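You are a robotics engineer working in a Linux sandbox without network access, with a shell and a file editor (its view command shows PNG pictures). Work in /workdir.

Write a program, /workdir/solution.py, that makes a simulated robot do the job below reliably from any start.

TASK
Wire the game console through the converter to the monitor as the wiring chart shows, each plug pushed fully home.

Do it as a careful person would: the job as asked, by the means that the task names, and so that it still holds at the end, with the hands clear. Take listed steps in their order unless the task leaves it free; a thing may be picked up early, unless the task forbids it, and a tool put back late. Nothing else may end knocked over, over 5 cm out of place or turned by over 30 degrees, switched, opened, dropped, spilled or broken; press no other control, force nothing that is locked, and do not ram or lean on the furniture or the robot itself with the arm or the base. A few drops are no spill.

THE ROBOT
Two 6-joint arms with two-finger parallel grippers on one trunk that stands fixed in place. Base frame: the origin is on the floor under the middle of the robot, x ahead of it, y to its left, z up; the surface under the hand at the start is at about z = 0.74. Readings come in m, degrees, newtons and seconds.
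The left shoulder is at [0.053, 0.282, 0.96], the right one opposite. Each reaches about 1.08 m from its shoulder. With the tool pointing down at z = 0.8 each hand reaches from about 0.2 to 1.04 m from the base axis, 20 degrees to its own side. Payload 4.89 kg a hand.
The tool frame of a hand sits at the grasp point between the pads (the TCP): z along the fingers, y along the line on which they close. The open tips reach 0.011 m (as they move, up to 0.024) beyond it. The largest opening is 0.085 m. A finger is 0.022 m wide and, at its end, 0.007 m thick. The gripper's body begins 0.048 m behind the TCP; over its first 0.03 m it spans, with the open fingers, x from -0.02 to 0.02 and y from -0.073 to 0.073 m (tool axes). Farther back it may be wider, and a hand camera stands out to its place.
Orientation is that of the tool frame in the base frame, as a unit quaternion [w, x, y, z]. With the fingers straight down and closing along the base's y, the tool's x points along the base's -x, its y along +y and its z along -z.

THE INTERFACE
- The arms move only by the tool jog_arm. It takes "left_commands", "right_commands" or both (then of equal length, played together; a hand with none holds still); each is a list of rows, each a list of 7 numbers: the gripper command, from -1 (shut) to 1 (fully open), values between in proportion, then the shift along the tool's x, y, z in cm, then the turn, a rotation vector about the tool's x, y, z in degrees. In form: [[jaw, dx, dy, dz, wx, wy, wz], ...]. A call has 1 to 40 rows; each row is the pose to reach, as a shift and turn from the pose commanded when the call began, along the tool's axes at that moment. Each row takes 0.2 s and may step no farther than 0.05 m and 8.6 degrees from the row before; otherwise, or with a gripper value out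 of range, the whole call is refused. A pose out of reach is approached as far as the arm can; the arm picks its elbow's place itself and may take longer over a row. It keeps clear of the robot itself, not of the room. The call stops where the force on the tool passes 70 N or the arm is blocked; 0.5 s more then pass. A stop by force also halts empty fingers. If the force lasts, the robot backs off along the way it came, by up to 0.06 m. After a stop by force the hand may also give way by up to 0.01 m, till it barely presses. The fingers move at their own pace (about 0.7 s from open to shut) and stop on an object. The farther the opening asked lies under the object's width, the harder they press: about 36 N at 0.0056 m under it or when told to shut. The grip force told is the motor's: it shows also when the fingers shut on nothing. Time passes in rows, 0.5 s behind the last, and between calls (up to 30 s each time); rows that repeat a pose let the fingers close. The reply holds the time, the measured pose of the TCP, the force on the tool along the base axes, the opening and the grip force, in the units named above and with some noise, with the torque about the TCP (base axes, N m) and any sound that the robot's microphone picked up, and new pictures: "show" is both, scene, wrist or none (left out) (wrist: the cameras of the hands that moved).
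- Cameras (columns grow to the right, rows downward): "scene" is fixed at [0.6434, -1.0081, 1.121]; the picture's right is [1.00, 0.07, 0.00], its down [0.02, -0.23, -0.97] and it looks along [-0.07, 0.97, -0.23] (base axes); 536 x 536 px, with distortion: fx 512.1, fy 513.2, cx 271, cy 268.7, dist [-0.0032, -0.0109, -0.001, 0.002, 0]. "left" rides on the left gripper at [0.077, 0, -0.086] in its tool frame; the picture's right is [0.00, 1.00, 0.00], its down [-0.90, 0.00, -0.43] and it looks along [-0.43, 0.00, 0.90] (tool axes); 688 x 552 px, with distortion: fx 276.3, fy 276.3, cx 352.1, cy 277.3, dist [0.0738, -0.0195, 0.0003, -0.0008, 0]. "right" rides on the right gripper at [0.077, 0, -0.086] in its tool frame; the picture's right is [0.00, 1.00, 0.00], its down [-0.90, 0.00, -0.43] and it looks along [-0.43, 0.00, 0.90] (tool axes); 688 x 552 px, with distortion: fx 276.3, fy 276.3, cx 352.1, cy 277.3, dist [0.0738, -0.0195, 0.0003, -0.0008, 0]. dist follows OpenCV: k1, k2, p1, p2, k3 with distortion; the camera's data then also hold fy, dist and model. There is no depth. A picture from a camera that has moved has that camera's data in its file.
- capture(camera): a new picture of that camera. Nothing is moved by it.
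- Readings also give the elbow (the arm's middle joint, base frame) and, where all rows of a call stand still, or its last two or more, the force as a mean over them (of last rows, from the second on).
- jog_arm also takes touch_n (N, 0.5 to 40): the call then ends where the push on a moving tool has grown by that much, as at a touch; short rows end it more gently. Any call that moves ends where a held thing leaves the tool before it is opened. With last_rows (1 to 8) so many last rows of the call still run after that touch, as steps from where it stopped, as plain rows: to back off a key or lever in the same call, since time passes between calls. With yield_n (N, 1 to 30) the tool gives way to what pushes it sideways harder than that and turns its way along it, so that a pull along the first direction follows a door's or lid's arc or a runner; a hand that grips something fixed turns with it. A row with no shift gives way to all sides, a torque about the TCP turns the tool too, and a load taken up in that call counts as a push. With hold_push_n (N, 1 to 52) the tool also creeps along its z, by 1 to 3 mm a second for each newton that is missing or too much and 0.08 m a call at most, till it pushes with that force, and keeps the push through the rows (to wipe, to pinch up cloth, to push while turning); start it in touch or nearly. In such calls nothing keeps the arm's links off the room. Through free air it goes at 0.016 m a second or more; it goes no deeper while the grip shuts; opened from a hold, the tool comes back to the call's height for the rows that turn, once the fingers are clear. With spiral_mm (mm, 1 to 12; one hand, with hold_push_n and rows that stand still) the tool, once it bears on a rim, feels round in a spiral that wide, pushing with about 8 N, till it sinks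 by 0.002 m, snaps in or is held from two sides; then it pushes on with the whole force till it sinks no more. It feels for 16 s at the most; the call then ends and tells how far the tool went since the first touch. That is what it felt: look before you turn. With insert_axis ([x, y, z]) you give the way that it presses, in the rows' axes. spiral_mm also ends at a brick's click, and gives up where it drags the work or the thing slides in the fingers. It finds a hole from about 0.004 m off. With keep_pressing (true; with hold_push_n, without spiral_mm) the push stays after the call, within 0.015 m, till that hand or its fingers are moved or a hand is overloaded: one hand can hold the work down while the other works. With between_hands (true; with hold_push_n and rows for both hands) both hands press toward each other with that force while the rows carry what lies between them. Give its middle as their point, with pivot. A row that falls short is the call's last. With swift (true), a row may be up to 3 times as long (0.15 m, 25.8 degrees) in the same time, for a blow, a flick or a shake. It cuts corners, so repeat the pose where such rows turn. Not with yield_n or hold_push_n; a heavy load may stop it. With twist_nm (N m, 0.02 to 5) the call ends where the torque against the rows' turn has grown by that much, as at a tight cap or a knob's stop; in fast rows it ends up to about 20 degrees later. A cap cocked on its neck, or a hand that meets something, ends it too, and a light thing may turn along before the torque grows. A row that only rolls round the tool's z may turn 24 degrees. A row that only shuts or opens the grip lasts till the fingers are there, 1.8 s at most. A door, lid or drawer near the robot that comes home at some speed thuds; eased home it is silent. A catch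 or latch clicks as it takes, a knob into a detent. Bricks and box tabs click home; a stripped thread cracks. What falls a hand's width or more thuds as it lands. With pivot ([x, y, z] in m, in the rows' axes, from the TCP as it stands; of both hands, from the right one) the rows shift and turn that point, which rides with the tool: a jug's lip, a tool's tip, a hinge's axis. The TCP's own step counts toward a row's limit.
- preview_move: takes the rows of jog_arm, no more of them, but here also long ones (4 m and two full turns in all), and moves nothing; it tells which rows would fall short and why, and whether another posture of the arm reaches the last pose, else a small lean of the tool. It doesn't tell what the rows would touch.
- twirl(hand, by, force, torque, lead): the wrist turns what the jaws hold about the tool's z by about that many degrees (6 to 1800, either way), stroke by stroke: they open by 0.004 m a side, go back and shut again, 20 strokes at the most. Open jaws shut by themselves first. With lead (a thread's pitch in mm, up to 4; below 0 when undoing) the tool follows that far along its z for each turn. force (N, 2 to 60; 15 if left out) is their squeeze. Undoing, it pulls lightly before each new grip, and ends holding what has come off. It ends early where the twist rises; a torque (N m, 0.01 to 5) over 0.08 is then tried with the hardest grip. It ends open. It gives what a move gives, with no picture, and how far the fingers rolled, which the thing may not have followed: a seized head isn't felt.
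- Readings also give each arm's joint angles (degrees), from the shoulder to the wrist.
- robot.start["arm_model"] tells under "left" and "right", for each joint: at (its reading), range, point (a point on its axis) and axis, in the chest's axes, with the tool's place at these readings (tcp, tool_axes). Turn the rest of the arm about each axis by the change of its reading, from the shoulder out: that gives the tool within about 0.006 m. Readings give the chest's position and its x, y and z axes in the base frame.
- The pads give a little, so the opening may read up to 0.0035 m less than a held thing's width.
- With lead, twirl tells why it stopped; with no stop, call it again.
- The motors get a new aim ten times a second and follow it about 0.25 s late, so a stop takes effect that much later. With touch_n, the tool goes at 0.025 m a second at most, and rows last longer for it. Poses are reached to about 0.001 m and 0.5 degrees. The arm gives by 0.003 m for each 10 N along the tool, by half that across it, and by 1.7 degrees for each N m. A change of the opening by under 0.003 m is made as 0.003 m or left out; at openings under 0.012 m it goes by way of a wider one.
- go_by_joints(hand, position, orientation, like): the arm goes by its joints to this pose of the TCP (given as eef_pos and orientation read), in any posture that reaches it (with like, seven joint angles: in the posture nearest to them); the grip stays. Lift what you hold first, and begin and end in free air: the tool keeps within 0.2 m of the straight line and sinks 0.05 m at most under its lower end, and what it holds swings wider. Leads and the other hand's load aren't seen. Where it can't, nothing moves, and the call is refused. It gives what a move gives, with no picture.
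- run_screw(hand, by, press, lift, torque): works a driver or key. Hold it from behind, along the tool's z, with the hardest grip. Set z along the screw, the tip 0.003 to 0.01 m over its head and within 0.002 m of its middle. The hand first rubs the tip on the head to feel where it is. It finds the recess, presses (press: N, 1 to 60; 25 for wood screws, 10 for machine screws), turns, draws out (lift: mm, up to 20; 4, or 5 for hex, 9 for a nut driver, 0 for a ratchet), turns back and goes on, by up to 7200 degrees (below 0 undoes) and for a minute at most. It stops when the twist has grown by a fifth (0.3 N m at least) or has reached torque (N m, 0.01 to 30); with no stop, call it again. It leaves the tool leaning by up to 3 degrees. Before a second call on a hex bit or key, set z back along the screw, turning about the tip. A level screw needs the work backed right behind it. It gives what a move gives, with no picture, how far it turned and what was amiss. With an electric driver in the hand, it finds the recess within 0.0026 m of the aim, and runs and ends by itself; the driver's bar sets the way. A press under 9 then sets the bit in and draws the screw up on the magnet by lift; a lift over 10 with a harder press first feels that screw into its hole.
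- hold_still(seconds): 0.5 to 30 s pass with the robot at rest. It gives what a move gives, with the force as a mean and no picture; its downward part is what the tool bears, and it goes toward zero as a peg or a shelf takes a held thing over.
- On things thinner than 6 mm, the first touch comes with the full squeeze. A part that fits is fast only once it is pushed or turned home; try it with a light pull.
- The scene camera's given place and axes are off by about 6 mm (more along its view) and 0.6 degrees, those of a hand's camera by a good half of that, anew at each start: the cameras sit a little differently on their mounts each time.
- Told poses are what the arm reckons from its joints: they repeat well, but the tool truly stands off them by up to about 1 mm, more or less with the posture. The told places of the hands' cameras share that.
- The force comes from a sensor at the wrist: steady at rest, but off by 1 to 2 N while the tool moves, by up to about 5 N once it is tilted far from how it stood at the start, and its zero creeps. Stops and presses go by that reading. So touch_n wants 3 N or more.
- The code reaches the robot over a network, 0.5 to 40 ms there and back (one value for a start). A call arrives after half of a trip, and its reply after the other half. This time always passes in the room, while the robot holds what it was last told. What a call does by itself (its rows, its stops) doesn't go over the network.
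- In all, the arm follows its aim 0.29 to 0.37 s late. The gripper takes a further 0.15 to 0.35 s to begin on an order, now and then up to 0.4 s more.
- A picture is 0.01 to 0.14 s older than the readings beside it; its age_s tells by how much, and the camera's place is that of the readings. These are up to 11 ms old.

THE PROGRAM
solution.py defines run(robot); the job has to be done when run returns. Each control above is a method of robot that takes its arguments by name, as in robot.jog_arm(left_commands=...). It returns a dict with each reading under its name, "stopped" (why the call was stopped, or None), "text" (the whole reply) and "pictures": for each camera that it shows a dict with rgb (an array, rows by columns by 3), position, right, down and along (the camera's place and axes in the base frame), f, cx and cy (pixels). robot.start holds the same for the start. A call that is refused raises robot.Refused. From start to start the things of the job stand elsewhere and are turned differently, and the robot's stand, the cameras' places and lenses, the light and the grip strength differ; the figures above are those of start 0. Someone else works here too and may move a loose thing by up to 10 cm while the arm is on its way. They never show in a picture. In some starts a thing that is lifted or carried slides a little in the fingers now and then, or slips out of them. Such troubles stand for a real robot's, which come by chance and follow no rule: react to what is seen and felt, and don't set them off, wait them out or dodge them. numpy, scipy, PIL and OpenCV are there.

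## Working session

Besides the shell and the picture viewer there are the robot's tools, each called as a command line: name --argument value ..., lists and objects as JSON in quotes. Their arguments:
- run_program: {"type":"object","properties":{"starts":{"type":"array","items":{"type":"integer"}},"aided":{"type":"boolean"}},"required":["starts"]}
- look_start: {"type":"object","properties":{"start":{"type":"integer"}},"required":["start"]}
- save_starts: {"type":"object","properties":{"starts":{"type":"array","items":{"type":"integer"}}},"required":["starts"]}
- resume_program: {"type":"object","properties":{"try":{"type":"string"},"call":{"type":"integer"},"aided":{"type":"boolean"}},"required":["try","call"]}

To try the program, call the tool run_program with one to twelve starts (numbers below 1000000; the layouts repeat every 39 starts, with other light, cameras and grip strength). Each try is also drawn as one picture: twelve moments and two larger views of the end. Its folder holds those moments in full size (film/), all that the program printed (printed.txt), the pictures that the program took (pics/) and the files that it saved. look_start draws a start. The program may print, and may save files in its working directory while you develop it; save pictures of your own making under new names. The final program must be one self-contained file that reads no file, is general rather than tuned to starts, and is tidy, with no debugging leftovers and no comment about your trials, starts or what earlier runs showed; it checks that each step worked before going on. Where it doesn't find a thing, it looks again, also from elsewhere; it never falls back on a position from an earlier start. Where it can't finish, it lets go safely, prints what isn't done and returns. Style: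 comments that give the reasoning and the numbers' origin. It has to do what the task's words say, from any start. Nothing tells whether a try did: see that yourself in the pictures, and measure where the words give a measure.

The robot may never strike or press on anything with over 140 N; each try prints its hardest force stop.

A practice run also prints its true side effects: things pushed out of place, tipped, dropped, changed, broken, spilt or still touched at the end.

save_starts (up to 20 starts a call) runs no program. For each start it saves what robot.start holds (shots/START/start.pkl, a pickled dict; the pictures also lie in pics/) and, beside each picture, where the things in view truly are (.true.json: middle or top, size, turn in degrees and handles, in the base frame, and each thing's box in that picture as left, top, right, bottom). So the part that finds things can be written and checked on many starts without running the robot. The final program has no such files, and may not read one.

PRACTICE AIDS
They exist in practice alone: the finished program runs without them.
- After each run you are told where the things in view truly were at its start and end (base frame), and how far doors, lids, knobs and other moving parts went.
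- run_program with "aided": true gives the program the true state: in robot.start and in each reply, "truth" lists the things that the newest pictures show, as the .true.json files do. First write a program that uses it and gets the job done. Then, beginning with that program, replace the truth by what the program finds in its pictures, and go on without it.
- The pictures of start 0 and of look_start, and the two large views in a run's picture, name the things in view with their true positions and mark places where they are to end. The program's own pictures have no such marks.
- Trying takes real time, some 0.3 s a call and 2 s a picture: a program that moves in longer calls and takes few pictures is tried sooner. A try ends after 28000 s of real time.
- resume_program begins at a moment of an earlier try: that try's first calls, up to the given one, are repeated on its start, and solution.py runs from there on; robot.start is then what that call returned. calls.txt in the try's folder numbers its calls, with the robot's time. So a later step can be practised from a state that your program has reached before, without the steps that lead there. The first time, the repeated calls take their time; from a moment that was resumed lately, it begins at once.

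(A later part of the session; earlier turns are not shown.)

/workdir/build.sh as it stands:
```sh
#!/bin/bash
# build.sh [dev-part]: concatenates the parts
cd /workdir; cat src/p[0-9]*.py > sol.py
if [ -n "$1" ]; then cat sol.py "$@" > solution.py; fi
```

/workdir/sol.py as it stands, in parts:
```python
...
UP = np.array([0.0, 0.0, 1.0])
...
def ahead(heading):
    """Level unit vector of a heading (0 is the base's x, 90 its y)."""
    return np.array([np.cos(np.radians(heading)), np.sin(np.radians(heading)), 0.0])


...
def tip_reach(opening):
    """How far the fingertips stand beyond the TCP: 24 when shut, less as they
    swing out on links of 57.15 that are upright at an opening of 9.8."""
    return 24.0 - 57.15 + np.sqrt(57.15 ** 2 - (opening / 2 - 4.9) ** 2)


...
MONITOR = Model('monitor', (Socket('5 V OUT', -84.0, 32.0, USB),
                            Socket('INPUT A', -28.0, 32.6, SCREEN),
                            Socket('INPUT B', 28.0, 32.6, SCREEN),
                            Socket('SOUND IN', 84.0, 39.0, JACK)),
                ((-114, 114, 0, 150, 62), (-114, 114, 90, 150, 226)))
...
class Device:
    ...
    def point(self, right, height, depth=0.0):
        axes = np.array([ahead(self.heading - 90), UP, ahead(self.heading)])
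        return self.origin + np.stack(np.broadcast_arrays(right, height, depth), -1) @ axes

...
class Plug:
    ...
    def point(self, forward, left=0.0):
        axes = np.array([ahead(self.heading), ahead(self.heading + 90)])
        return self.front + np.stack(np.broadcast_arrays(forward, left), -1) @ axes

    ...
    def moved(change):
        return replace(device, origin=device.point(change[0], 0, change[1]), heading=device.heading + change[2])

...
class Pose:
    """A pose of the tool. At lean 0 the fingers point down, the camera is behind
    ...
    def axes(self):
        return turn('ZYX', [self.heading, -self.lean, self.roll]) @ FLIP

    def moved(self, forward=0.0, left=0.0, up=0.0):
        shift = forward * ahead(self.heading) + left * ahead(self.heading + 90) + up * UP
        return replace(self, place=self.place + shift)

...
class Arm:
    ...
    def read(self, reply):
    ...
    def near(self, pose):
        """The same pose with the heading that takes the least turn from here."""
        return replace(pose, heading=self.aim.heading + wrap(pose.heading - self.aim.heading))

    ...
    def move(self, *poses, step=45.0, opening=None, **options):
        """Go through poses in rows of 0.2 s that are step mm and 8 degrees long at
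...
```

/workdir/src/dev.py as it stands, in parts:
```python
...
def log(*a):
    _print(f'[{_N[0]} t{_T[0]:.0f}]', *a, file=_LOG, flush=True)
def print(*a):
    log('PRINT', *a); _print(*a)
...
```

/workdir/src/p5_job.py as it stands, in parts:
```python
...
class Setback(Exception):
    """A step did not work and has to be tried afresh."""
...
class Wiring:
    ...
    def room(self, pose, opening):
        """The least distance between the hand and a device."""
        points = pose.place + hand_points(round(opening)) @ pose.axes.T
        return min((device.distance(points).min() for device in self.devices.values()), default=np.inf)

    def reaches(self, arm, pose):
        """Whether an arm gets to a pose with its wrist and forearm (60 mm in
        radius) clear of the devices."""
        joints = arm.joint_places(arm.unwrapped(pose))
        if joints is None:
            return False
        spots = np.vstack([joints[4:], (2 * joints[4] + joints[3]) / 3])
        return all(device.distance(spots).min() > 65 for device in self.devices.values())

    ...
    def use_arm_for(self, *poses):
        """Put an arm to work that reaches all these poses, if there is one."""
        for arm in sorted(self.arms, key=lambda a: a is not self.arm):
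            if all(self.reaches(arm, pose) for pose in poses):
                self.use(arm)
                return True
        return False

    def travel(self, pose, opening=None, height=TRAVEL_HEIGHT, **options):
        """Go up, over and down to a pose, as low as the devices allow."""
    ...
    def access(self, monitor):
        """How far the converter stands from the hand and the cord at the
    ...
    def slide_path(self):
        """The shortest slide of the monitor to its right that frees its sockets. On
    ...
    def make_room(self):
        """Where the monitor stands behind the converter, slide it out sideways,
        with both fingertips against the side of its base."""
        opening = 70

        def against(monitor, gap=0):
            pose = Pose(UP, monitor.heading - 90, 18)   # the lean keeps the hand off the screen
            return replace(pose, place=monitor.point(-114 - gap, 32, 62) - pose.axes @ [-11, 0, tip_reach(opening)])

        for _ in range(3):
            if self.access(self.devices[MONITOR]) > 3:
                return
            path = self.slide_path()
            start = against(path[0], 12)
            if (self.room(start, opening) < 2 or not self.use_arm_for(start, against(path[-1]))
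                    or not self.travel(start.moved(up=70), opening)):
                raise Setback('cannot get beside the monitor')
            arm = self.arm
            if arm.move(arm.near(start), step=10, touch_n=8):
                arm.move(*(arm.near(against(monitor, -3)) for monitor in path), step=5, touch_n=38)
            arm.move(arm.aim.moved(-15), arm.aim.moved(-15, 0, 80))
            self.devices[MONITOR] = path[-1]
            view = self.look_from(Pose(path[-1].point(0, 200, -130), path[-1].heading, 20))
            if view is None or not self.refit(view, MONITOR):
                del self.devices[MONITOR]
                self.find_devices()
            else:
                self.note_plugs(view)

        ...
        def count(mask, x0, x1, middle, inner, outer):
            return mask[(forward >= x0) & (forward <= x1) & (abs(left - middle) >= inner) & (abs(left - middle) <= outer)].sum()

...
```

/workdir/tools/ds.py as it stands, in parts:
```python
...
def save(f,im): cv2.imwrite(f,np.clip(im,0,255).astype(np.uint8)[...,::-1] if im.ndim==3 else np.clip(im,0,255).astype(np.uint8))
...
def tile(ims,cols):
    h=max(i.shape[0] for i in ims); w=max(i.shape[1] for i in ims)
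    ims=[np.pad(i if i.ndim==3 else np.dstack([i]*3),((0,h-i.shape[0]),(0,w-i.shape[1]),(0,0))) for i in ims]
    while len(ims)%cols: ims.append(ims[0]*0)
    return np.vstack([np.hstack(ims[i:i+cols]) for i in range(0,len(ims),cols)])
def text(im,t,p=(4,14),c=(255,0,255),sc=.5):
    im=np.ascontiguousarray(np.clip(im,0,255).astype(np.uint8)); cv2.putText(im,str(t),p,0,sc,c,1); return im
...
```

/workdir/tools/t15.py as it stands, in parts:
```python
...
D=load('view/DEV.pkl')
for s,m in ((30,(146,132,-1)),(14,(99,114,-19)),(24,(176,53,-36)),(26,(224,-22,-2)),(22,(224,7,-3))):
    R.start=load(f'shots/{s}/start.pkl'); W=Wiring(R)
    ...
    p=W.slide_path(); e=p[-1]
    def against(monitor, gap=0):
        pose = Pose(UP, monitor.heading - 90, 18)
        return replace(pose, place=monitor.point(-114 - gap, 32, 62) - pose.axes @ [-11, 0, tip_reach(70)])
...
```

```bash
cd /workdir; cat > tools/sub.py <<'E'
def sub(f,a,b):
    f='/workdir/src/'+f; s=open(f).read(); assert s.count(a)==1,(f,a,s.count(a)); open(f,'w').write(s.replace(a,b))
def between(f,a,b,new):
    f='/workdir/src/'+f; s=open(f).read(); i=s.index(a); j=s.index(b,i) if b else len(s); open(f,'w').write(s[:i]+new+s[j:])
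E
python - <<'E'
from tools.sub import *
f='p5_job.py'
sub(f,"np.vstack([joints[4:], (2","np.vstack([joints[4:6], (2")
between(f,"        opening = 70\n","            arm.move(arm.aim.moved(-15), arm.aim.moved(-15, 0, 80))",'''        opening, lean = 70, 18   # the lean keeps the hand off the screen

        def against(monitor, roll, gap=0):
            skew = np.degrees(np.arctan(np.sin(np.radians(lean)) * np.tan(np.radians(roll))))
            pose = Pose(UP, monitor.heading - 90 - skew, lean, roll)   # both tips touch at once
            return replace(pose, place=monitor.point(-114 - gap, 34, 62) - pose.axes @ [-11, 0, tip_reach(opening)])

        for _ in range(3):
            if self.access(self.devices[MONITOR]) > 3:
                return
            path = self.slide_path()
            for roll in (0, 10, 20, 30):   # a roll lengthens the reach
                start = against(path[0], roll, 12)
                if self.room(start, opening) > 2 and self.use_arm_for(start, against(path[-1], roll)):
                    break
            else:
                raise Setback('cannot get beside the monitor')
            arm = self.arm
            if self.travel(start.moved(up=70), opening) and arm.move(arm.near(start), step=10, touch_n=8):
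                arm.move(*(arm.near(against(monitor, roll, -3)) for monitor in path), step=6, touch_n=38)
''')
E
./build.sh src/dev.py; python - <<'E'
import re
s=open('/workdir/tools/t15.py').read()
s=s[:s.index("    def against")]+'''
    def against(monitor, roll, gap=0,lean=18):
            skew = np.degrees(np.arctan(np.sin(np.radians(lean)) * np.tan(np.radians(roll))))
            pose = Pose(UP, monitor.heading - 90 - skew, lean, roll)   # both tips touch at once
            return replace(pose, place=monitor.point(-114 - gap, 34, 62) - pose.axes @ [-11, 0, tip_reach(70)])
    print(s,W.access(p[0]),len(p),np.round((e.origin-c.origin)@np.array([ahead(h-90),ahead(h)]).T),e.heading-h)
    if len(p)>1:
      for r in (0,10,20,30,40): print('  ',r,round(W.room(against(p[0],r,12),70)),[W.reaches(a,against(p[0],r,12)) for a in W.arms],[W.reaches(a,against(e,r)) for a in W.arms],round(against(e,r).axes[:,1]@ahead(e.heading-90),3))
'''
s=s.replace("(26,(224,-22,-2)),(22,(224,7,-3))","(5,(160,110,-24)),(20,(140,130,6)),(17,(190,80,15)),(25,(170,120,-12))")
open('/workdir/tools/t15.py','w').write(s)
E
python tools/t15.py
```

```text
30 0.0 14 [212. 132.] 4.163336342344337e-17
   0 8 [True, False] [True, False] -0.0
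   10 12 [True, False] [True, False] 0.0
   20 12 [True, False] [True, False] 0.0
   30 2 [True, True] [True, False] -0.0
   40 0 [True, True] [True, False] -0.0
14 0.0 26 [221.  72.] -16.0
   0 8 [False, False] [False, False] -0.0
   10 12 [False, True] [True, True] 0.0
   20 12 [False, True] [True, True] -0.0
   30 3 [False, True] [True, True] 0.0
   40 0 [False, True] [True, True] 0.0
24 0.0 9 [215.  26.] -30.0
   0 8 [False, True] [False, True] -0.0
   10 12 [False, True] [False, True] 0.0
   20 12 [False, True] [True, True] 0.0
   30 12 [False, True] [True, True] -0.0
   40 7 [True, True] [True, True] 0.0
5 0.0 10 [220.  91.] -10.5
   0 8 [False, True] [False, True] -0.0
   10 12 [False, True] [False, True] -0.0
   20 12 [False, True] [False, True] 0.0
   30 12 [False, True] [False, True] -0.0
   40 12 [False, True] [True, True] 0.0
20 0.0 17 [212. 131.] 0.0
   0 8 [False, True] [False, True] -0.0
   10 0 [True, True] [False, True] -0.0
   20 0 [True, True] [True, True] -0.0
   30 0 [True, True] [True, True] 0.0
   40 0 [True, True] [True, True] -0.0
17 0.0 4 [204.  84.] 15.0
   0 0 [True, True] [True, True] 0.0
   10 0 [True, True] [True, True] -0.0
   20 0 [True, True] [True, True] -0.0
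   30 0 [True, True] [True, True] 0.0
   40 0 [True, True] [True, True] -0.0
25 0.0 7 [211. 114.] -3.0
   0 8 [False, True] [False, True] -0.0
   10 12 [False, True] [False, True] 0.0
   20 12 [False, True] [True, True] -0.0
   30 12 [True, True] [True, True] 0.0
   40 4 [True, True] [True, True] 0.0
```

run_program --starts '[0,3,14,30,17,20,24,29]'

```text
start 0: the program ran to its end; ended at 473 s after 179 calls; force stops 0; side effects: none; picture: runs/011_start0/film.png
truly, at the start (base frame, m): video lead middle [0.488, 0.18, 0.743]; video lead plug middle [0.479, 0.04, 0.747], turned -171.0 degrees; video lead plug middle [0.542, 0.05, 0.747], turned -171.0 degrees; sound lead middle [0.493, -0.089, 0.742]; sound lead plug middle [0.614, -0.259, 0.746], turned -162.0 degrees; sound lead plug middle [0.655, -0.246, 0.746], turned -162.0 degrees; power lead middle [0.688, -0.153, 0.742]; power lead plug middle [0.584, -0.095, 0.746], turned 65.0 degrees; power lead plug middle [0.603, -0.056, 0.745], turned 65.0 degrees; screen lead middle [0.818, -0.242, 0.742]; screen lead plug middle [0.724, -0.135, 0.745], turned 32.0 degrees; screen lead plug middle [0.762, -0.112, 0.745], turned 32.0 degrees; light switch rocker middle [0.837, 0.342, 1.193], turned to 7.0 degrees (shut -7.0, open 7.0); game console middle [0.602, 0.251, 0.774], turned -41.0 degrees; door lever middle [0.573, 0.66, 1.021], turned to -0.0 degrees (shut 0.0, open 40.0)
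truly, at the end (base frame, m): video lead middle [0.475, 0.135, 0.746]; video lead plug middle [0.494, -0.012, 0.748], turned -133.0 degrees; video lead plug middle [0.551, 0.106, 0.774], turned -41.0 degrees; sound lead middle [0.646, -0.161, 0.747]; sound lead plug middle [0.912, -0.207, 0.774], turned -52.0 degrees; sound lead plug middle [0.677, -0.175, 0.747], turned 166.0 degrees; power lead middle [0.692, -0.111, 0.765]; power lead plug middle [0.691, 0.01, 0.774], turned -45.0 degrees; power lead plug middle [0.805, -0.078, 0.774], turned -51.0 degrees; screen lead middle [0.729, -0.161, 0.753]; screen lead plug middle [0.725, -0.025, 0.774], turned -45.0 degrees; screen lead plug middle [0.875, -0.165, 0.774], turned -51.0 degrees; door lever middle [0.573, 0.66, 1.021], turned to -0.0 degrees (shut 0.0, open 40.0); door middle [0.369, 0.864, 0.999], turned to 0.0 degrees (shut 0.0, open 100.0); rig monitor middle [0.927, -0.087, 0.852], turned -51.0 degrees; game console middle [0.602, 0.251, 0.774], turned -41.0 degrees
truly, parts that move: light switch rocker turns from -7 (shut) to 7 (open) degrees: 7 at the start, 7 to 7 on the way, 7 at the end; door lever turns from 0 (shut) to 40 (open) degrees: -0 at the start, -0 to -0 on the way, -0 at the end; door turns from 0 (shut) to 100 (open) degrees: 0 at the start, 0 to 0 on the way, 0 at the end
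converter VIDEO IN: the carry was held up
converter VIDEO IN: the carry was held up
converter VIDEO IN: the carry was held up
converter VIDEO IN: the carry was held up
console SOUND OUT: the fingers did not close on the plug
console SOUND OUT: the fingers did not close on the plug
console SOUND OUT: the fingers did not close on the plug
console SOUND OUT: the plug is no longer there
t 473.1 seated 6

start 3: the program ran to its end; ended at 824 s after 347 calls; force stops 1, the hardest at 70 N; side effects: none; picture: runs/011_start3/film.png
truly, at the start (base frame, m): video lead middle [0.387, 0.224, 0.742]; video lead plug middle [0.488, 0.127, 0.747], turned -121.0 degrees; video lead plug middle [0.521, 0.182, 0.747], turned -121.0 degrees; sound lead middle [0.502, 0.036, 0.742]; sound lead plug middle [0.642, -0.139, 0.746], turned -136.0 degrees; sound lead plug middle [0.672, -0.109, 0.746], turned -133.0 degrees; power lead middle [0.694, -0.079, 0.743]; power lead plug middle [0.579, -0.028, 0.746], turned 56.0 degrees; power lead plug middle [0.604, 0.009, 0.745], turned 56.0 degrees; screen lead middle [0.885, -0.127, 0.742]; screen lead plug middle [0.769, -0.046, 0.745], turned 46.0 degrees; screen lead plug middle [0.799, -0.014, 0.745], turned 46.0 degrees; game console middle [0.626, 0.332, 0.774], turned -41.0 degrees
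truly, at the end (base frame, m): video lead middle [0.521, 0.053, 0.755]; video lead plug middle [0.649, 0.117, 0.774], turned -45.0 degrees; video lead plug middle [0.574, 0.186, 0.774], turned -41.0 degrees; sound lead middle [0.582, -0.079, 0.745]; sound lead plug middle [0.713, -0.13, 0.751], turned -128.0 degrees; sound lead plug middle [0.719, -0.1, 0.746], turned -160.0 degrees; power lead middle [0.715, -0.037, 0.761]; power lead plug middle [0.692, 0.08, 0.774], turned -43.0 degrees; power lead plug middle [0.817, 0.016, 0.774], turned -48.0 degrees; screen lead middle [0.741, -0.082, 0.75]; screen lead plug middle [0.725, 0.046, 0.774], turned -45.0 degrees; screen lead plug middle [0.849, -0.025, 0.745], turned -101.0 degrees; door lever middle [0.573, 0.731, 1.021], turned to -0.0 degrees (shut 0.0, open 40.0); door middle [0.369, 0.935, 0.999], turned to 0.0 degrees (shut 0.0, open 100.0); rig monitor middle [0.94, 0.014, 0.852], turned -48.0 degrees; game console middle [0.626, 0.332, 0.774], turned -41.0 degrees
truly, parts that move: door turns from 0 (shut) to 100 (open) degrees: 0 at the start, 0 to 0 on the way, 0 at the end; door lever turns from 0 (shut) to 40 (open) degrees: -0 at the start, -0 to -0 on the way, -0 at the end
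monitor INPUT B: the plug lies too near a device
monitor INPUT B: the plug lies too near a device
monitor INPUT B: the plug lies too near a device
monitor INPUT B: the plug lies too near a device
monitor SOUND IN: the plug has moved in the fingers
monitor SOUND IN: the fingers did not close on the plug
monitor SOUND IN: the fingers did not close on the plug
monitor SOUND IN: the plug has moved in the fingers
console SOUND OUT: the fingers did not close on the plug
console SOUND OUT: the fingers did not close on the plug
console SOUND OUT: the plug is no longer there
console SOUND OUT: the plug is no longer there
t 824.3 seated 5

start 14: the program ran to its end; ended at 239 s after 124 calls; force stops 0; side effects: none; picture: runs/011_start14/film.png
truly, at the start (base frame, m): video lead middle [0.571, 0.33, 0.742]; video lead plug middle [0.553, 0.191, 0.747], turned -174.0 degrees; video lead plug middle [0.617, 0.197, 0.747], turned -174.0 degrees; sound lead middle [0.452, 0.262, 0.739]; sound lead plug middle [0.538, 0.056, 0.746], turned -151.0 degrees; sound lead plug middle [0.576, 0.077, 0.746], turned -151.0 degrees; power lead middle [0.642, -0.103, 0.742]; power lead plug middle [0.633, 0.024, 0.746], turned -6.0 degrees; power lead plug middle [0.676, 0.019, 0.745], turned -6.0 degrees; screen lead middle [0.782, -0.259, 0.742]; screen lead plug middle [0.712, -0.136, 0.745], turned 21.0 degrees; screen lead plug middle [0.753, -0.121, 0.745], turned 21.0 degrees; rig monitor middle [0.896, -0.099, 0.852], turned -109.0 degrees
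truly, at the end (base frame, m): video lead middle [0.571, 0.33, 0.742]; video lead plug middle [0.553, 0.191, 0.747], turned -174.0 degrees; video lead plug middle [0.617, 0.197, 0.747], turned -174.0 degrees; sound lead middle [0.452, 0.262, 0.739]; sound lead plug middle [0.538, 0.056, 0.746], turned -151.0 degrees; sound lead plug middle [0.576, 0.077, 0.746], turned -151.0 degrees; power lead middle [0.642, -0.103, 0.742]; power lead plug middle [0.633, 0.024, 0.746], turned -6.0 degrees; power lead plug middle [0.676, 0.019, 0.745], turned -6.0 degrees; screen lead middle [0.618, -0.144, 0.748]; screen lead plug middle [0.695, -0.03, 0.774], turned -90.0 degrees; screen lead plug middle [0.766, -0.118, 0.745], turned -50.0 degrees; rig monitor middle [0.879, -0.201, 0.852], turned -99.0 degrees; game console middle [0.825, 0.232, 0.774], turned -93.0 degrees; light switch rocker middle [1.034, 0.15, 1.193], turned to 7.0 degrees (shut -7.0, open 7.0)
truly, parts that move: light switch rocker turns from -7 (shut) to 7 (open) degrees: 7 at the start, 7 to 7 on the way, 7 at the end
monitor INPUT B: cannot get above the plug
monitor INPUT B: cannot get above the plug
monitor INPUT B: cannot get above the plug
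monitor INPUT B: cannot get above the plug
converter 5 V IN: cannot get above the plug
converter 5 V IN: cannot get above the plug
converter 5 V IN: cannot get above the plug
converter 5 V IN: cannot get above the plug
monitor 5 V OUT: cannot get above the plug
monitor 5 V OUT: cannot get above the plug
monitor 5 V OUT: cannot get above the plug
monitor 5 V OUT: cannot get above the plug
converter VIDEO IN: cannot get above the plug
converter VIDEO IN: cannot get above the plug
converter VIDEO IN: cannot get above the plug
converter VIDEO IN: cannot get above the plug
console VIDEO OUT: cannot get above the plug
console VIDEO OUT: cannot get above the plug
console VIDEO OUT: cannot get above the plug
console VIDEO OUT: cannot get above the plug
monitor SOUND IN: cannot get above the plug
monitor SOUND IN: cannot get above the plug
monitor SOUND IN: cannot get above the plug
monitor SOUND IN: cannot get above the plug
console SOUND OUT: cannot get above the plug
console SOUND OUT: cannot get above the plug
console SOUND OUT: cannot get above the plug
console SOUND OUT: cannot get above the plug
t 238.7 seated 1

start 30: the program ran to its end; ended at 851 s after 321 calls; force stops 0; side effects: rig sound a on the floor; rig sound b on the floor; picture: runs/011_start30/film.png
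truly, at the start (base frame, m): video lead middle [0.45, -0.056, 0.742]; video lead plug middle [0.414, -0.191, 0.747], turned 178.0 degrees; video lead plug middle [0.478, -0.193, 0.747], turned 178.0 degrees; sound lead middle [0.226, -0.311, 0.737]; sound lead plug middle [0.263, -0.529, 0.746], turned -162.0 degrees; sound lead plug middle [0.307, -0.52, 0.746], turned -160.0 degrees; power lead middle [0.442, -0.477, 0.742]; power lead plug middle [0.365, -0.376, 0.746], turned 27.0 degrees; power lead plug middle [0.404, -0.356, 0.745], turned 27.0 degrees; screen lead middle [0.638, -0.663, 0.742]; screen lead plug middle [0.543, -0.557, 0.745], turned 33.0 degrees; screen lead plug middle [0.58, -0.533, 0.745], turned 33.0 degrees; game console middle [0.649, -0.163, 0.774], turned -96.0 degrees; light switch rocker middle [0.834, -0.25, 1.193], turned to 7.0 degrees (shut -7.0, open 7.0); door lever middle [0.872, 0.162, 1.021], turned to -0.0 degrees (shut 0.0, open 40.0); rig monitor middle [0.717, -0.524, 0.852], turned -91.0 degrees
truly, at the end (base frame, m): video lead middle [0.368, -0.257, 0.754]; video lead plug middle [0.492, -0.326, 0.774], turned -90.0 degrees; video lead plug middle [0.511, -0.206, 0.774], turned -96.0 degrees; sound lead middle [0.209, -0.569, 0.003]; power lead middle [0.433, -0.465, 0.76]; power lead plug middle [0.496, -0.382, 0.774], turned -90.0 degrees; power lead plug middle [0.424, -0.347, 0.75], turned 58.0 degrees; screen lead middle [0.628, -0.675, 0.742]; screen lead plug middle [0.543, -0.557, 0.745], turned 33.0 degrees; screen lead plug middle [0.586, -0.544, 0.745], turned 26.0 degrees
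truly, parts that move: light switch rocker turns from -7 (shut) to 7 (open) degrees: 7 at the start, 7 to 7 on the way, 7 at the end; door lever turns from 0 (shut) to 40 (open) degrees: -0 at the start, -0 to -0 on the way, -0 at the end
converter SCREEN OUT: no loose screen plug in sight
converter SCREEN OUT: no loose screen plug in sight
converter SCREEN OUT: no loose screen plug in sight
converter SCREEN OUT: no loose screen plug in sight
monitor INPUT B: no loose screen plug in sight
monitor INPUT B: no loose screen plug in sight
monitor INPUT B: no loose screen plug in sight
monitor INPUT B: no loose screen plug in sight
converter 5 V IN: the plug has moved in the fingers
monitor 5 V OUT: the plug has moved in the fingers
monitor 5 V OUT: the plug is no longer there
monitor 5 V OUT: the plug is no longer there
monitor 5 V OUT: the plug is no longer there
monitor SOUND IN: the plug is no longer there
monitor SOUND IN: the plug is no longer there
monitor SOUND IN: the plug is no longer there
monitor SOUND IN: the plug is no longer there
console SOUND OUT: the fingers did not close on the plug
console SOUND OUT: the plug did not go in
console SOUND OUT: the plug is no longer there
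console SOUND OUT: no loose sound plug in sight
t 850.8 seated 3

start 17: the program ran to its end; ended at 326 s after 125 calls; force stops 0; side effects: none; picture: runs/011_start17/film.png
truly, at the start (base frame, m): video lead middle [0.4, 0.116, 0.741]; video lead plug middle [0.468, -0.006, 0.747], turned -138.0 degrees; video lead plug middle [0.515, 0.037, 0.747], turned -138.0 degrees; sound lead middle [0.39, -0.053, 0.742]; sound lead plug middle [0.521, -0.234, 0.746], turned -138.0 degrees; sound lead plug middle [0.554, -0.205, 0.746], turned -138.0 degrees; power lead middle [0.683, -0.187, 0.742]; power lead plug middle [0.6, -0.09, 0.746], turned 33.0 degrees; power lead plug middle [0.639, -0.069, 0.745], turned 33.0 degrees; screen lead middle [0.798, -0.305, 0.742]; screen lead plug middle [0.757, -0.169, 0.745], turned 17.0 degrees; screen lead plug middle [0.779, -0.169, 0.745], turned 12.0 degrees; game console middle [0.618, 0.198, 0.774], turned -42.0 degrees; light switch rocker middle [0.837, 0.271, 1.193], turned to 7.0 degrees (shut -7.0, open 7.0)
truly, at the end (base frame, m): video lead middle [0.508, -0.074, 0.753]; video lead plug middle [0.649, -0.024, 0.774], turned -46.0 degrees; video lead plug middle [0.565, 0.053, 0.774], turned -42.0 degrees; sound lead middle [0.603, -0.19, 0.75]; sound lead plug middle [0.926, -0.254, 0.774], turned -55.0 degrees; sound lead plug middle [0.521, 0.1, 0.774], turned -41.0 degrees; power lead middle [0.707, -0.174, 0.764]; power lead plug middle [0.691, -0.061, 0.774], turned -44.0 degrees; power lead plug middle [0.828, -0.119, 0.774], turned -55.0 degrees; screen lead middle [0.723, -0.249, 0.753]; screen lead plug middle [0.725, -0.095, 0.774], turned -45.0 degrees; screen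 lead plug middle [0.892, -0.21, 0.774], turned -55.0 degrees; door lever middle [0.573, 0.589, 1.021], turned to -0.0 degrees (shut 0.0, open 40.0); door middle [0.369, 0.793, 0.999], turned to 0.0 degrees (shut 0.0, open 100.0); rig monitor middle [0.949, -0.136, 0.852], turned -55.0 degrees; game console middle [0.618, 0.198, 0.774], turned -42.0 degrees
truly, parts that move: light switch rocker turns from -7 (shut) to 7 (open) degrees: 7 at the start, 7 to 7 on the way, 7 at the end; door lever turns from 0 (shut) to 40 (open) degrees: -0 at the start, -0 to -0 on the way, -0 at the end; door turns from 0 (shut) to 100 (open) degrees: 0 at the start, 0 to 0 on the way, 0 at the end
t 325.6 seated 8

start 20: the program ran to its end; ended at 533 s after 209 calls; force stops 1, the hardest at 70 N; side effects: none; picture: runs/011_start20/film.png
truly, at the start (base frame, m): video lead middle [0.475, 0.086, 0.743]; video lead plug middle [0.548, -0.033, 0.747], turned -135.0 degrees; video lead plug middle [0.594, 0.012, 0.747], turned -135.0 degrees; sound lead middle [0.338, 0.031, 0.74]; sound lead plug middle [0.475, -0.145, 0.746], turned -136.0 degrees; sound lead plug middle [0.507, -0.115, 0.746], turned -136.0 degrees; power lead middle [0.673, -0.193, 0.742]; power lead plug middle [0.567, -0.124, 0.746], turned 47.0 degrees; power lead plug middle [0.598, -0.092, 0.745], turned 47.0 degrees; screen lead middle [0.847, -0.165, 0.742]; screen lead plug middle [0.72, -0.102, 0.745], turned 55.0 degrees; screen lead plug middle [0.746, -0.066, 0.745], turned 55.0 degrees; game console middle [0.667, 0.293, 0.774], turned -45.0 degrees; light switch rocker middle [0.837, 0.342, 1.193], turned to 7.0 degrees (shut -7.0, open 7.0); door lever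 middle [0.573, 0.66, 1.021], turned to -0.0 degrees (shut 0.0, open 40.0)
truly, at the end (base frame, m): video lead middle [0.485, 0.109, 0.749]; video lead plug middle [0.608, 0.061, 0.747], turned -121.0 degrees; video lead plug middle [0.604, 0.152, 0.774], turned -45.0 degrees; sound lead middle [0.341, 0.077, 0.742]; sound lead plug middle [0.475, -0.144, 0.746], turned -136.0 degrees; sound lead plug middle [0.564, 0.203, 0.774], turned -46.0 degrees; power lead middle [0.757, -0.07, 0.764]; power lead plug middle [0.691, 0.01, 0.774], turned -45.0 degrees; power lead plug middle [0.872, 0.02, 0.774], turned -43.0 degrees; screen lead middle [0.788, -0.151, 0.755]; screen lead plug middle [0.725, -0.025, 0.774], turned -45.0 degrees; screen lead plug middle [0.954, -0.056, 0.774], turned -43.0 degrees; door lever middle [0.573, 0.66, 1.021], turned to -0.0 degrees (shut 0.0, open 40.0); door middle [0.369, 0.864, 0.999], turned to 0.0 degrees (shut 0.0, open 100.0)
truly, parts that move: light switch rocker turns from -7 (shut) to 7 (open) degrees: 7 at the start, 7 to 7 on the way, 7 at the end; door lever turns from 0 (shut) to 40 (open) degrees: -0 at the start, -0 to -0 on the way, -0 at the end; door turns from 0 (shut) to 100 (open) degrees: 0 at the start, 0 to 0 on the way, 0 at the end
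monitor INPUT B: the plug lies too near a device
monitor INPUT B: the plug lies too near a device
monitor SOUND IN: the plug is no longer there
monitor SOUND IN: the plug is no longer there
monitor SOUND IN: the plug is no longer there
monitor SOUND IN: the plug is no longer there
t 533.3 seated 7

start 24: the program ran to its end; ended at 97 s after 31 calls; force stops 0; side effects: wall switch rocker1 was changed; picture: runs/011_start24/film.png
truly, at the start (base frame, m): video lead middle [0.441, 0.126, 0.743]; video lead plug middle [0.475, -0.01, 0.747], turned -153.0 degrees; video lead plug middle [0.532, 0.02, 0.747], turned -153.0 degrees; sound lead middle [0.485, -0.258, 0.598]; sound lead plug middle [0.604, -0.249, 0.747], turned -80.0 degrees; sound lead plug middle [0.59, -0.214, 0.747], turned -73.0 degrees; power lead middle [0.682, -0.187, 0.742]; power lead plug middle [0.578, -0.114, 0.746], turned 45.0 degrees; power lead plug middle [0.61, -0.083, 0.745], turned 45.0 degrees; screen lead middle [0.834, -0.213, 0.742]; screen lead plug middle [0.717, -0.133, 0.745], turned 46.0 degrees; screen lead plug middle [0.747, -0.101, 0.745], turned 46.0 degrees; light switch rocker middle [0.837, 0.342, 1.193], turned to 7.0 degrees (shut -7.0, open 7.0); game console middle [0.661, 0.29, 0.774], turned -43.0 degrees; door lever middle [0.573, 0.66, 1.021], turned to -0.0 degrees (shut 0.0, open 40.0); rig monitor middle [0.934, -0.05, 0.852], turned -81.0 degrees
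truly, at the end (base frame, m): video lead middle [0.441, 0.126, 0.743]; video lead plug middle [0.475, -0.01, 0.747], turned -153.0 degrees; video lead plug middle [0.532, 0.02, 0.747], turned -153.0 degrees; sound lead middle [0.485, -0.258, 0.598]; sound lead plug middle [0.604, -0.249, 0.747], turned -80.0 degrees; sound lead plug middle [0.59, -0.214, 0.747], turned -73.0 degrees; power lead middle [0.682, -0.187, 0.742]; power lead plug middle [0.578, -0.114, 0.746], turned 45.0 degrees; power lead plug middle [0.61, -0.083, 0.745], turned 45.0 degrees; screen lead middle [0.834, -0.213, 0.742]; screen lead plug middle [0.717, -0.133, 0.745], turned 46.0 degrees; screen lead plug middle [0.747, -0.101, 0.745], turned 46.0 degrees; door lever middle [0.573, 0.66, 1.021], turned to -0.0 degrees (shut 0.0, open 40.0); door middle [0.369, 0.864, 0.999], turned to 0.0 degrees (shut 0.0, open 100.0)
truly, parts that move: light switch rocker turns from -7 (shut) to 7 (open) degrees: 7 at the start, -6.9 to 7 on the way, -6.9 at the end; door lever turns from 0 (shut) to 40 (open) degrees: -0 at the start, -0 to -0 on the way, -0 at the end; door turns from 0 (shut) to 100 (open) degrees: 0 at the start, 0 to 0 on the way, 0 at the end
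Traceback (most recent call last):
  File "solution.py", line 1397, in run
    try: _run(robot)
         ~~~~^^^^^^^
  File "solution.py", line 1329, in run
    Wiring(robot).work()
    ~~~~~~~~~~~~~~~~~~^^
  File "solution.py", line 1314, in work
    self.make_room()
    ~~~~~~~~~~~~~~^^
  File "solution.py", line 1014, in make_room
    self.find_devices()
    ~~~~~~~~~~~~~~~~~^^
  File "solution.py", line 946, in find_devices
    raise Setback('a device is not in sight')
<run_path>.Setback: a device is not in sight

t 97.3 seated 0

start 29: the program ran to its end; ended at 422 s after 162 calls; force stops 0; side effects: none; picture: runs/011_start29/film.png
truly, at the start (base frame, m): video lead middle [0.462, 0.239, 0.742]; video lead plug middle [0.545, 0.126, 0.747], turned -130.0 degrees; video lead plug middle [0.586, 0.175, 0.747], turned -130.0 degrees; sound lead middle [0.527, -0.027, 0.742]; sound lead plug middle [0.689, -0.181, 0.746], turned -128.0 degrees; sound lead plug middle [0.716, -0.147, 0.746], turned -128.0 degrees; power lead middle [0.746, -0.067, 0.742]; power lead plug middle [0.637, -0.005, 0.746], turned 50.0 degrees; power lead plug middle [0.665, 0.029, 0.745], turned 50.0 degrees; screen lead middle [0.851, -0.093, 0.742]; screen lead plug middle [0.75, 0.007, 0.745], turned 37.0 degrees; screen lead plug middle [0.786, 0.033, 0.745], turned 37.0 degrees; game console middle [0.717, 0.365, 0.774], turned -41.0 degrees; light switch rocker middle [0.908, 0.413, 1.193], turned to 7.0 degrees (shut -7.0, open 7.0)
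truly, at the end (base frame, m): video lead middle [0.591, 0.081, 0.755]; video lead plug middle [0.719, 0.117, 0.774], turned -45.0 degrees; video lead plug middle [0.664, 0.22, 0.774], turned -41.0 degrees; sound lead middle [0.527, -0.027, 0.742]; sound lead plug middle [0.689, -0.181, 0.746], turned -128.0 degrees; sound lead plug middle [0.716, -0.147, 0.746], turned -128.0 degrees; power lead middle [0.765, -0.053, 0.76]; power lead plug middle [0.762, 0.08, 0.774], turned -44.0 degrees; power lead plug middle [0.85, -0.031, 0.774], turned -47.0 degrees; screen lead middle [0.804, -0.1, 0.744]; screen lead plug middle [0.79, 0.039, 0.757], turned 0.0 degrees; screen lead plug middle [0.786, 0.035, 0.745], turned 22.0 degrees; door lever middle [0.644, 0.731, 1.021], turned to -0.0 degrees (shut 0.0, open 40.0); rig monitor middle [0.973, -0.032, 0.852], turned -47.0 degrees; door middle [0.44, 0.935, 0.999], turned to 0.0 degrees (shut 0.0, open 100.0)
truly, parts that move: light switch rocker turns from -7 (shut) to 7 (open) degrees: 7 at the start, 7 to 7 on the way, 7 at the end; door lever turns from 0 (shut) to 40 (open) degrees: -0 at the start, -0 to -0 on the way, -0 at the end; door turns from 0 (shut) to 100 (open) degrees: 0 at the start, 0 to 0 on the way, 0 at the end
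monitor INPUT B: the plug is no longer there
monitor INPUT B: the plug is no longer there
monitor INPUT B: the plug is no longer there
monitor INPUT B: the plug is no longer there
monitor SOUND IN: the plug is no longer there
monitor SOUND IN: the plug is no longer there
monitor SOUND IN: the plug is no longer there
monitor SOUND IN: the plug is no longer there
console SOUND OUT: the plug is no longer there
console SOUND OUT: the plug is no longer there
console SOUND OUT: the plug is no longer there
console SOUND OUT: the plug is no longer there
t 422.1 seated 5
```

```bash
cd /workdir; cat > lg <<'E'
#!/bin/bash
# lg RUN FROM TO [width]: compact log of calls FROM..TO
awk -v a=$2 -v b=$3 '{n=substr($1,2)+0; if ($1 ~ /^\[[0-9]/) c=n; if (c>=a && c<=b) print}' runs/$1/log.txt | grep -v "'show'" | sed -E "s/ +/ /g; s/ t[0-9]+\]/]/; s/\{'touch_n': ([0-9]+)\.0\}/T\1/; s/the force on the tool changed by.*/TOUCH/; s/([0-9])\.[0-9],/\1,/g; s/, /,/g; s/jog //" | cut -c1-${4:-150}
E
cat > mv.py <<'E'
import sys; from tools.ds import *
# mv.py out cols scale run:i[:x0,y0,x1,y1] ...
k=float(sys.argv[2]); ims=[]
for a in sys.argv[3:]:
    p=a.split(':')
    for i in p[1].split(','):
        f=glob.glob(f'runs/{p[0]}/film/{i[1:]}*')[0] if i[0]=='f' else f'runs/{p[0]}/v{int(i):03d}.png'
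        im=cv2.imread(f)[...,::-1]
        if len(p)>2: x0,y0,x1,y1=map(int,p[2].split(',')); im=im[y0:y1,x0:x1]
        ims.append(text(cv2.resize(im,None,fx=k,fy=k,interpolation=cv2.INTER_AREA if k<1 else cv2.INTER_CUBIC),p[0][9:]+':'+i))
save('view/a.png',tile(ims,int(sys.argv[1])))
E
chmod +x lg; ./lg 011_start24 1 22; echo; ./lg 011_start14 10 45 | grep -v note_plugs; ls runs/011_start24/film; python mv.py 3 0.75 011_start24:f02,f03,f04,1,2,3
```

```text
[1] l 11 P[295,589,1140.6] h35.9 l-0.3 F [-0,-0,-0.7] w 85.1 
[2] r 8 P[600,8,1010.1] h19.8 l24.8 F [-0,-0,0.2] w 85.1 
[3] VIEW 0 look_from
[3] search_devices -> <console [575,199.3] h47.2 s0.97 v1.00> <converter [697,24.5] h45.1 s0.93 v1.00> <monitor [861,-61.0] h9.1 s0.92 v1.00>
[3] slide_path -> (<monitor [861,-61.0] h9.1 s0.92 v1.00> <monitor [870,-108.0] h15.1 s0.92 v1.00>)
[4] r 17 P[310,-569,1138.5] h-30.6 l0.1 F [-0,0,0.0] w 85.1 
[5] l 20 P[889,91,859.5] h-79.1 l17.3 F [-1,-1,-0.9] w 70.4 the arm was blocked; the commanded pose is now the measured one {'the left forearm leant o
[6] l 4 P[882,97,863.1] h-79.4 l17.2 F [-1,-1,-0.8] w 70.4 the arm was blocked (forearm on something outside); the commanded pose {'the left forearm l
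[7] l 14 P[745,-140,938.7] h15.0 l20.0 F [0,0,-0.8] w 85.1 {'the left forearm leant on something,up to 15 N': '','hardest press of base,trunk or arm s
[8] VIEW 1 look_from
[8] search_devices -> <monitor [861,-61.4] h9.2 s0.95 v1.00>
[8] refit <monitor [870,-108.0] h15.1 s0.92 v1.00> -> True <monitor [861,-61.4] h9.2 s0.95 v1.00>
[8] note_plugs -> (<screen [738,-90.2] h136 s0.91> <screen [707,-121.7] h136 s0.90>)
[8] slide_path -> (<monitor [861,-61.4] h9.2 s0.95 v1.00> <monitor [870,-108.4] h15.2 s0.95 v1.00>)
[9] l 21 P[896,81,1028.9] h-78.9 l18.0 F [-1,-1,-0.9] w 70.4 the arm was blocked (forearm on something outside); the commanded pose {'the left forearm
[10] l 4 P[892,89,1033.7] h-79.1 l17.9 F [-1,-1,-1.0] w 70.4 the arm was blocked; the commanded pose is now the measured one {'the left forearm leant 
[11] l 14 P[745,-141,938.7] h15.1 l20.0 F [0,1,-1.2] w 85.1 {'the left forearm leant on something,up to 14 N': '','hardest press of base,trunk or arm 
[12] VIEW 2 look_from
[12] search_devices -> <monitor [808,-197.9] h1.8 s0.29 v0.93>
[12] refit <monitor [870,-108.4] h15.2 s0.95 v1.00> -> False <monitor [870,-108.4] h15.2 s0.95 v1.00>
[13] l 23 P[294,588,1141.1] h36.0 l-0.0 F [0,-0,-0.8] w 85.1 {'hardest press of base,trunk or arm so far': '53 N'}
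[14] r 13 P[725,-258,1008.0] h45.1 l24.9 F [-0,-0,-0.8] w 85.1 {'hardest press of base,trunk or arm so far': '53 N'}
[15] VIEW 3 look_from
[15] search_devices -> <monitor [832,-241.4] h93.6 s0.47 v0.92>
[16] r 4 P[779,-311,1009.1] h45.1 l24.9 F [-0,0,-0.9] w 85.1 {'hardest press of base,trunk or arm so far': '53 N'}
[17] VIEW 4 look_from
[17] search_devices -> <monitor [867,-272.6] h99.8 s0.48 v0.94>
[18] r 5 P[673,-205,1009.2] h45.5 l24.9 F [0,0,-1.0] w 85.1 {'hardest press of base,trunk or arm so far': '53 N'}
[19] VIEW 5 look_from
[19] search_devices -> <monitor [530,-67.1] h41.0 s0.42 v0.79>
[20] r 6 P[709,-226,1009.8] h10.5 l25.1 F [-1,0,-0.4] w 85.1 {'hardest press of base,trunk or arm so far': '53 N'}
[21] VIEW 6 look_from
[21] search_devices -> <monitor [832,-234.4] h0.6 s0.31 v0.95>
[22] r 11 P[758,-274,1010.0] h80.3 l25.2 F [1,-0,-1.6] w 85.1 {'hardest press of base,trunk or arm so far': '53 N'}

[10] r 13 P[323,-538,1140.2] h-24.5 l-0.1 F [-0,0,0.5] w 85.3 
[11] l 20 P[929,41,854.1] h-111.5 l18.1 F [0,0,0.0] w 70.5 
[12] l 8 T8 P[930,41,784.5] h-111.5 l18.2 F [-0,0,0.2] w 70.5 
[13] l 31 T38 P[905,-9,785.2] h-106.7 l17.6 F [-0,-0,-0.1] w 66.8 TOUCH
[14] l 4 P[909,4,863.9] h-107.2 l17.7 F [-0,0,-0.2] w 70.7 
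[15] l 14 P[668,-162,940.9] h-12.6 l20.1 F [0,0,-0.7] w 85.3 
[16] VIEW 4 look_from
[16] search_devices -> <monitor [812,-125.2] h-13.3 s0.89 v0.80>
[16] refit <monitor [796,-192.9] h-12.6 s0.89 v0.73> -> True <monitor [812,-125.2] h-13.3 s0.89 v0.80>
[16] slide_path -> (<monitor [812,-125.2] h-13.3 s0.89 v0.80> <monitor [795,-197.2] h-10.3 s0.89 v0.80>)
[17] l 20 P[889,-8,1029.6] h-101.9 l18.5 F [0,0,0.4] w 70.5 
[18] l 5 P[901,-1,855.2] h-106.3 l17.8 F [0,0,0.7] w 70.5 
[19] l 8 T8 P[903,-1,784.9] h-106.3 l17.7 F [0,0,0.2] w 70.5 
[20] l 20 T38 P[898,-25,785.4] h-106.1 l17.6 F [-0,-0,-0.2] w 69.9 TOUCH
[21] l 4 P[901,-9,864.2] h-106.3 l18.0 F [0,0,-0.2] w 69.9 
[22] l 14 P[666,-172,940.2] h-10.4 l20.1 F [0,0,-1.0] w 85.3 
[23] VIEW 5 look_from
[23] search_devices -> <monitor [809,-143.8] h-12.3 s0.94 v0.93>
[23] refit <monitor [795,-197.2] h-10.3 s0.89 v0.80> -> True <monitor [809,-143.8] h-12.3 s0.94 v0.93>
[23] slide_path -> (<monitor [809,-143.8] h-12.3 s0.94 v0.93> <monitor [798,-196.5] h-9.3 s0.94 v0.93>)
[24] l 20 P[883,-25,1029.5] h-100.2 l18.4 F [-0,0,0.2] w 69.9 
[25] l 5 P[898,-18,854.9] h-105.2 l18.0 F [0,0,0.1] w 69.9 
[26] l 8 T8 P[898,-18,785.0] h-105.2 l18.0 F [0,0,0.5] w 69.9 
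[27] l 16 T38 P[892,-53,784.9] h-104.6 l17.8 F [-0,0,-0.1] w 66.8 TOUCH
[28] l 4 P[894,-37,865.5] h-105.3 l17.9 F [-0,-0,-0.5] w 70.5 
[29] l 14 P[668,-172,940.3] h-9.6 l20.1 F [0,0,-1.2] w 85.3 
[30] VIEW 6 look_from
[30] refit <monitor [798,-196.5] h-9.3 s0.94 v0.93> -> True <monitor [805,-172.2] h-10.9 s0.97 v1.00>
[31] l 7 P[559,23,1009.4] h0.1 l9.9 F [0,-0,-0.6] w 85.3 
[32] VIEW 7 look_from
[32] slide_path -> (<monitor [805,-172.2] h-10.9 s0.97 v1.00> <monitor [801,-193.8] h-9.4 s0.97 v1.00>)
[33] l 15 P[891,-45,855.2] h-104.0 l17.9 F [0,-0,-0.1] w 70.5 
[34] l 8 T8 P[891,-45,785.5] h-104.0 l17.9 F [-0,-0,0.2] w 70.5 
[35] l 9 T38 P[883,-71,785.6] h-102.0 l17.4 F [-18,-1,1.4] w 71.2 
[36] l 4 P[884,-64,865.7] h-102.4 l18.0 F [0,0,-0.3] w 69.9 
[37] l 20 P[883,-63,979.8] h-102.4 l18.0 F [0,-0,0.2] w 85.3 
[38] l 14 P[672,-172,940.1] h-9.4 l20.0 F [0,0,-0.7] w 85.3 
[39] VIEW 8 look_from
[39] refit <monitor [801,-193.8] h-9.4 s0.97 v1.00> -> True <monitor [803,-189.2] h-9.0 s0.98 v1.00>
[39] choose_plug ( converter SCREEN OUT) -> <screen [706,-122.3] h110 s0.87>
[40] l 19 P[699,-102,830.3] h109.8 l-0.1 F [0,-0,0.4] w 31.2 
[41] VIEW 9 inspect
[41] inspect -> (<screen [706,-122.1] h111 s0.94> view9)
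[41] plan -> H(screen l0 [-15,0,19.7])
[41] landing -> (-15.00 0.00 31.00)
[42] l 5 P[712,-136,781.5] h110.8 l0.1 F [0,-0,0.4] w 31.2 
[43] l 6 T8 P[712,-136,765.1] h110.9 l0.1 F [0,-0,0.4] w 31.2 
[44] l 1 P[712,-136,765.2] h110.9 l0.1 F [-0,-0,0.8] w 21.3 
[44] pick -> (<screen [706,-122.1] h111 s0.94> H(screen l0 [-14,0,19.7]))
[45] l 19 T7 P[664,-30,839.2] h-0.0 l11.8 F [0,-0,-0.7] w 20.8 
00_0s.png
01_5s.png
02_21s.png
03_31s.png
04_36s.png
05_52s.png
06_58s.png
07_71s.png
08_77s.png
09_83s.png
10_96s.png
11_97s.png
```

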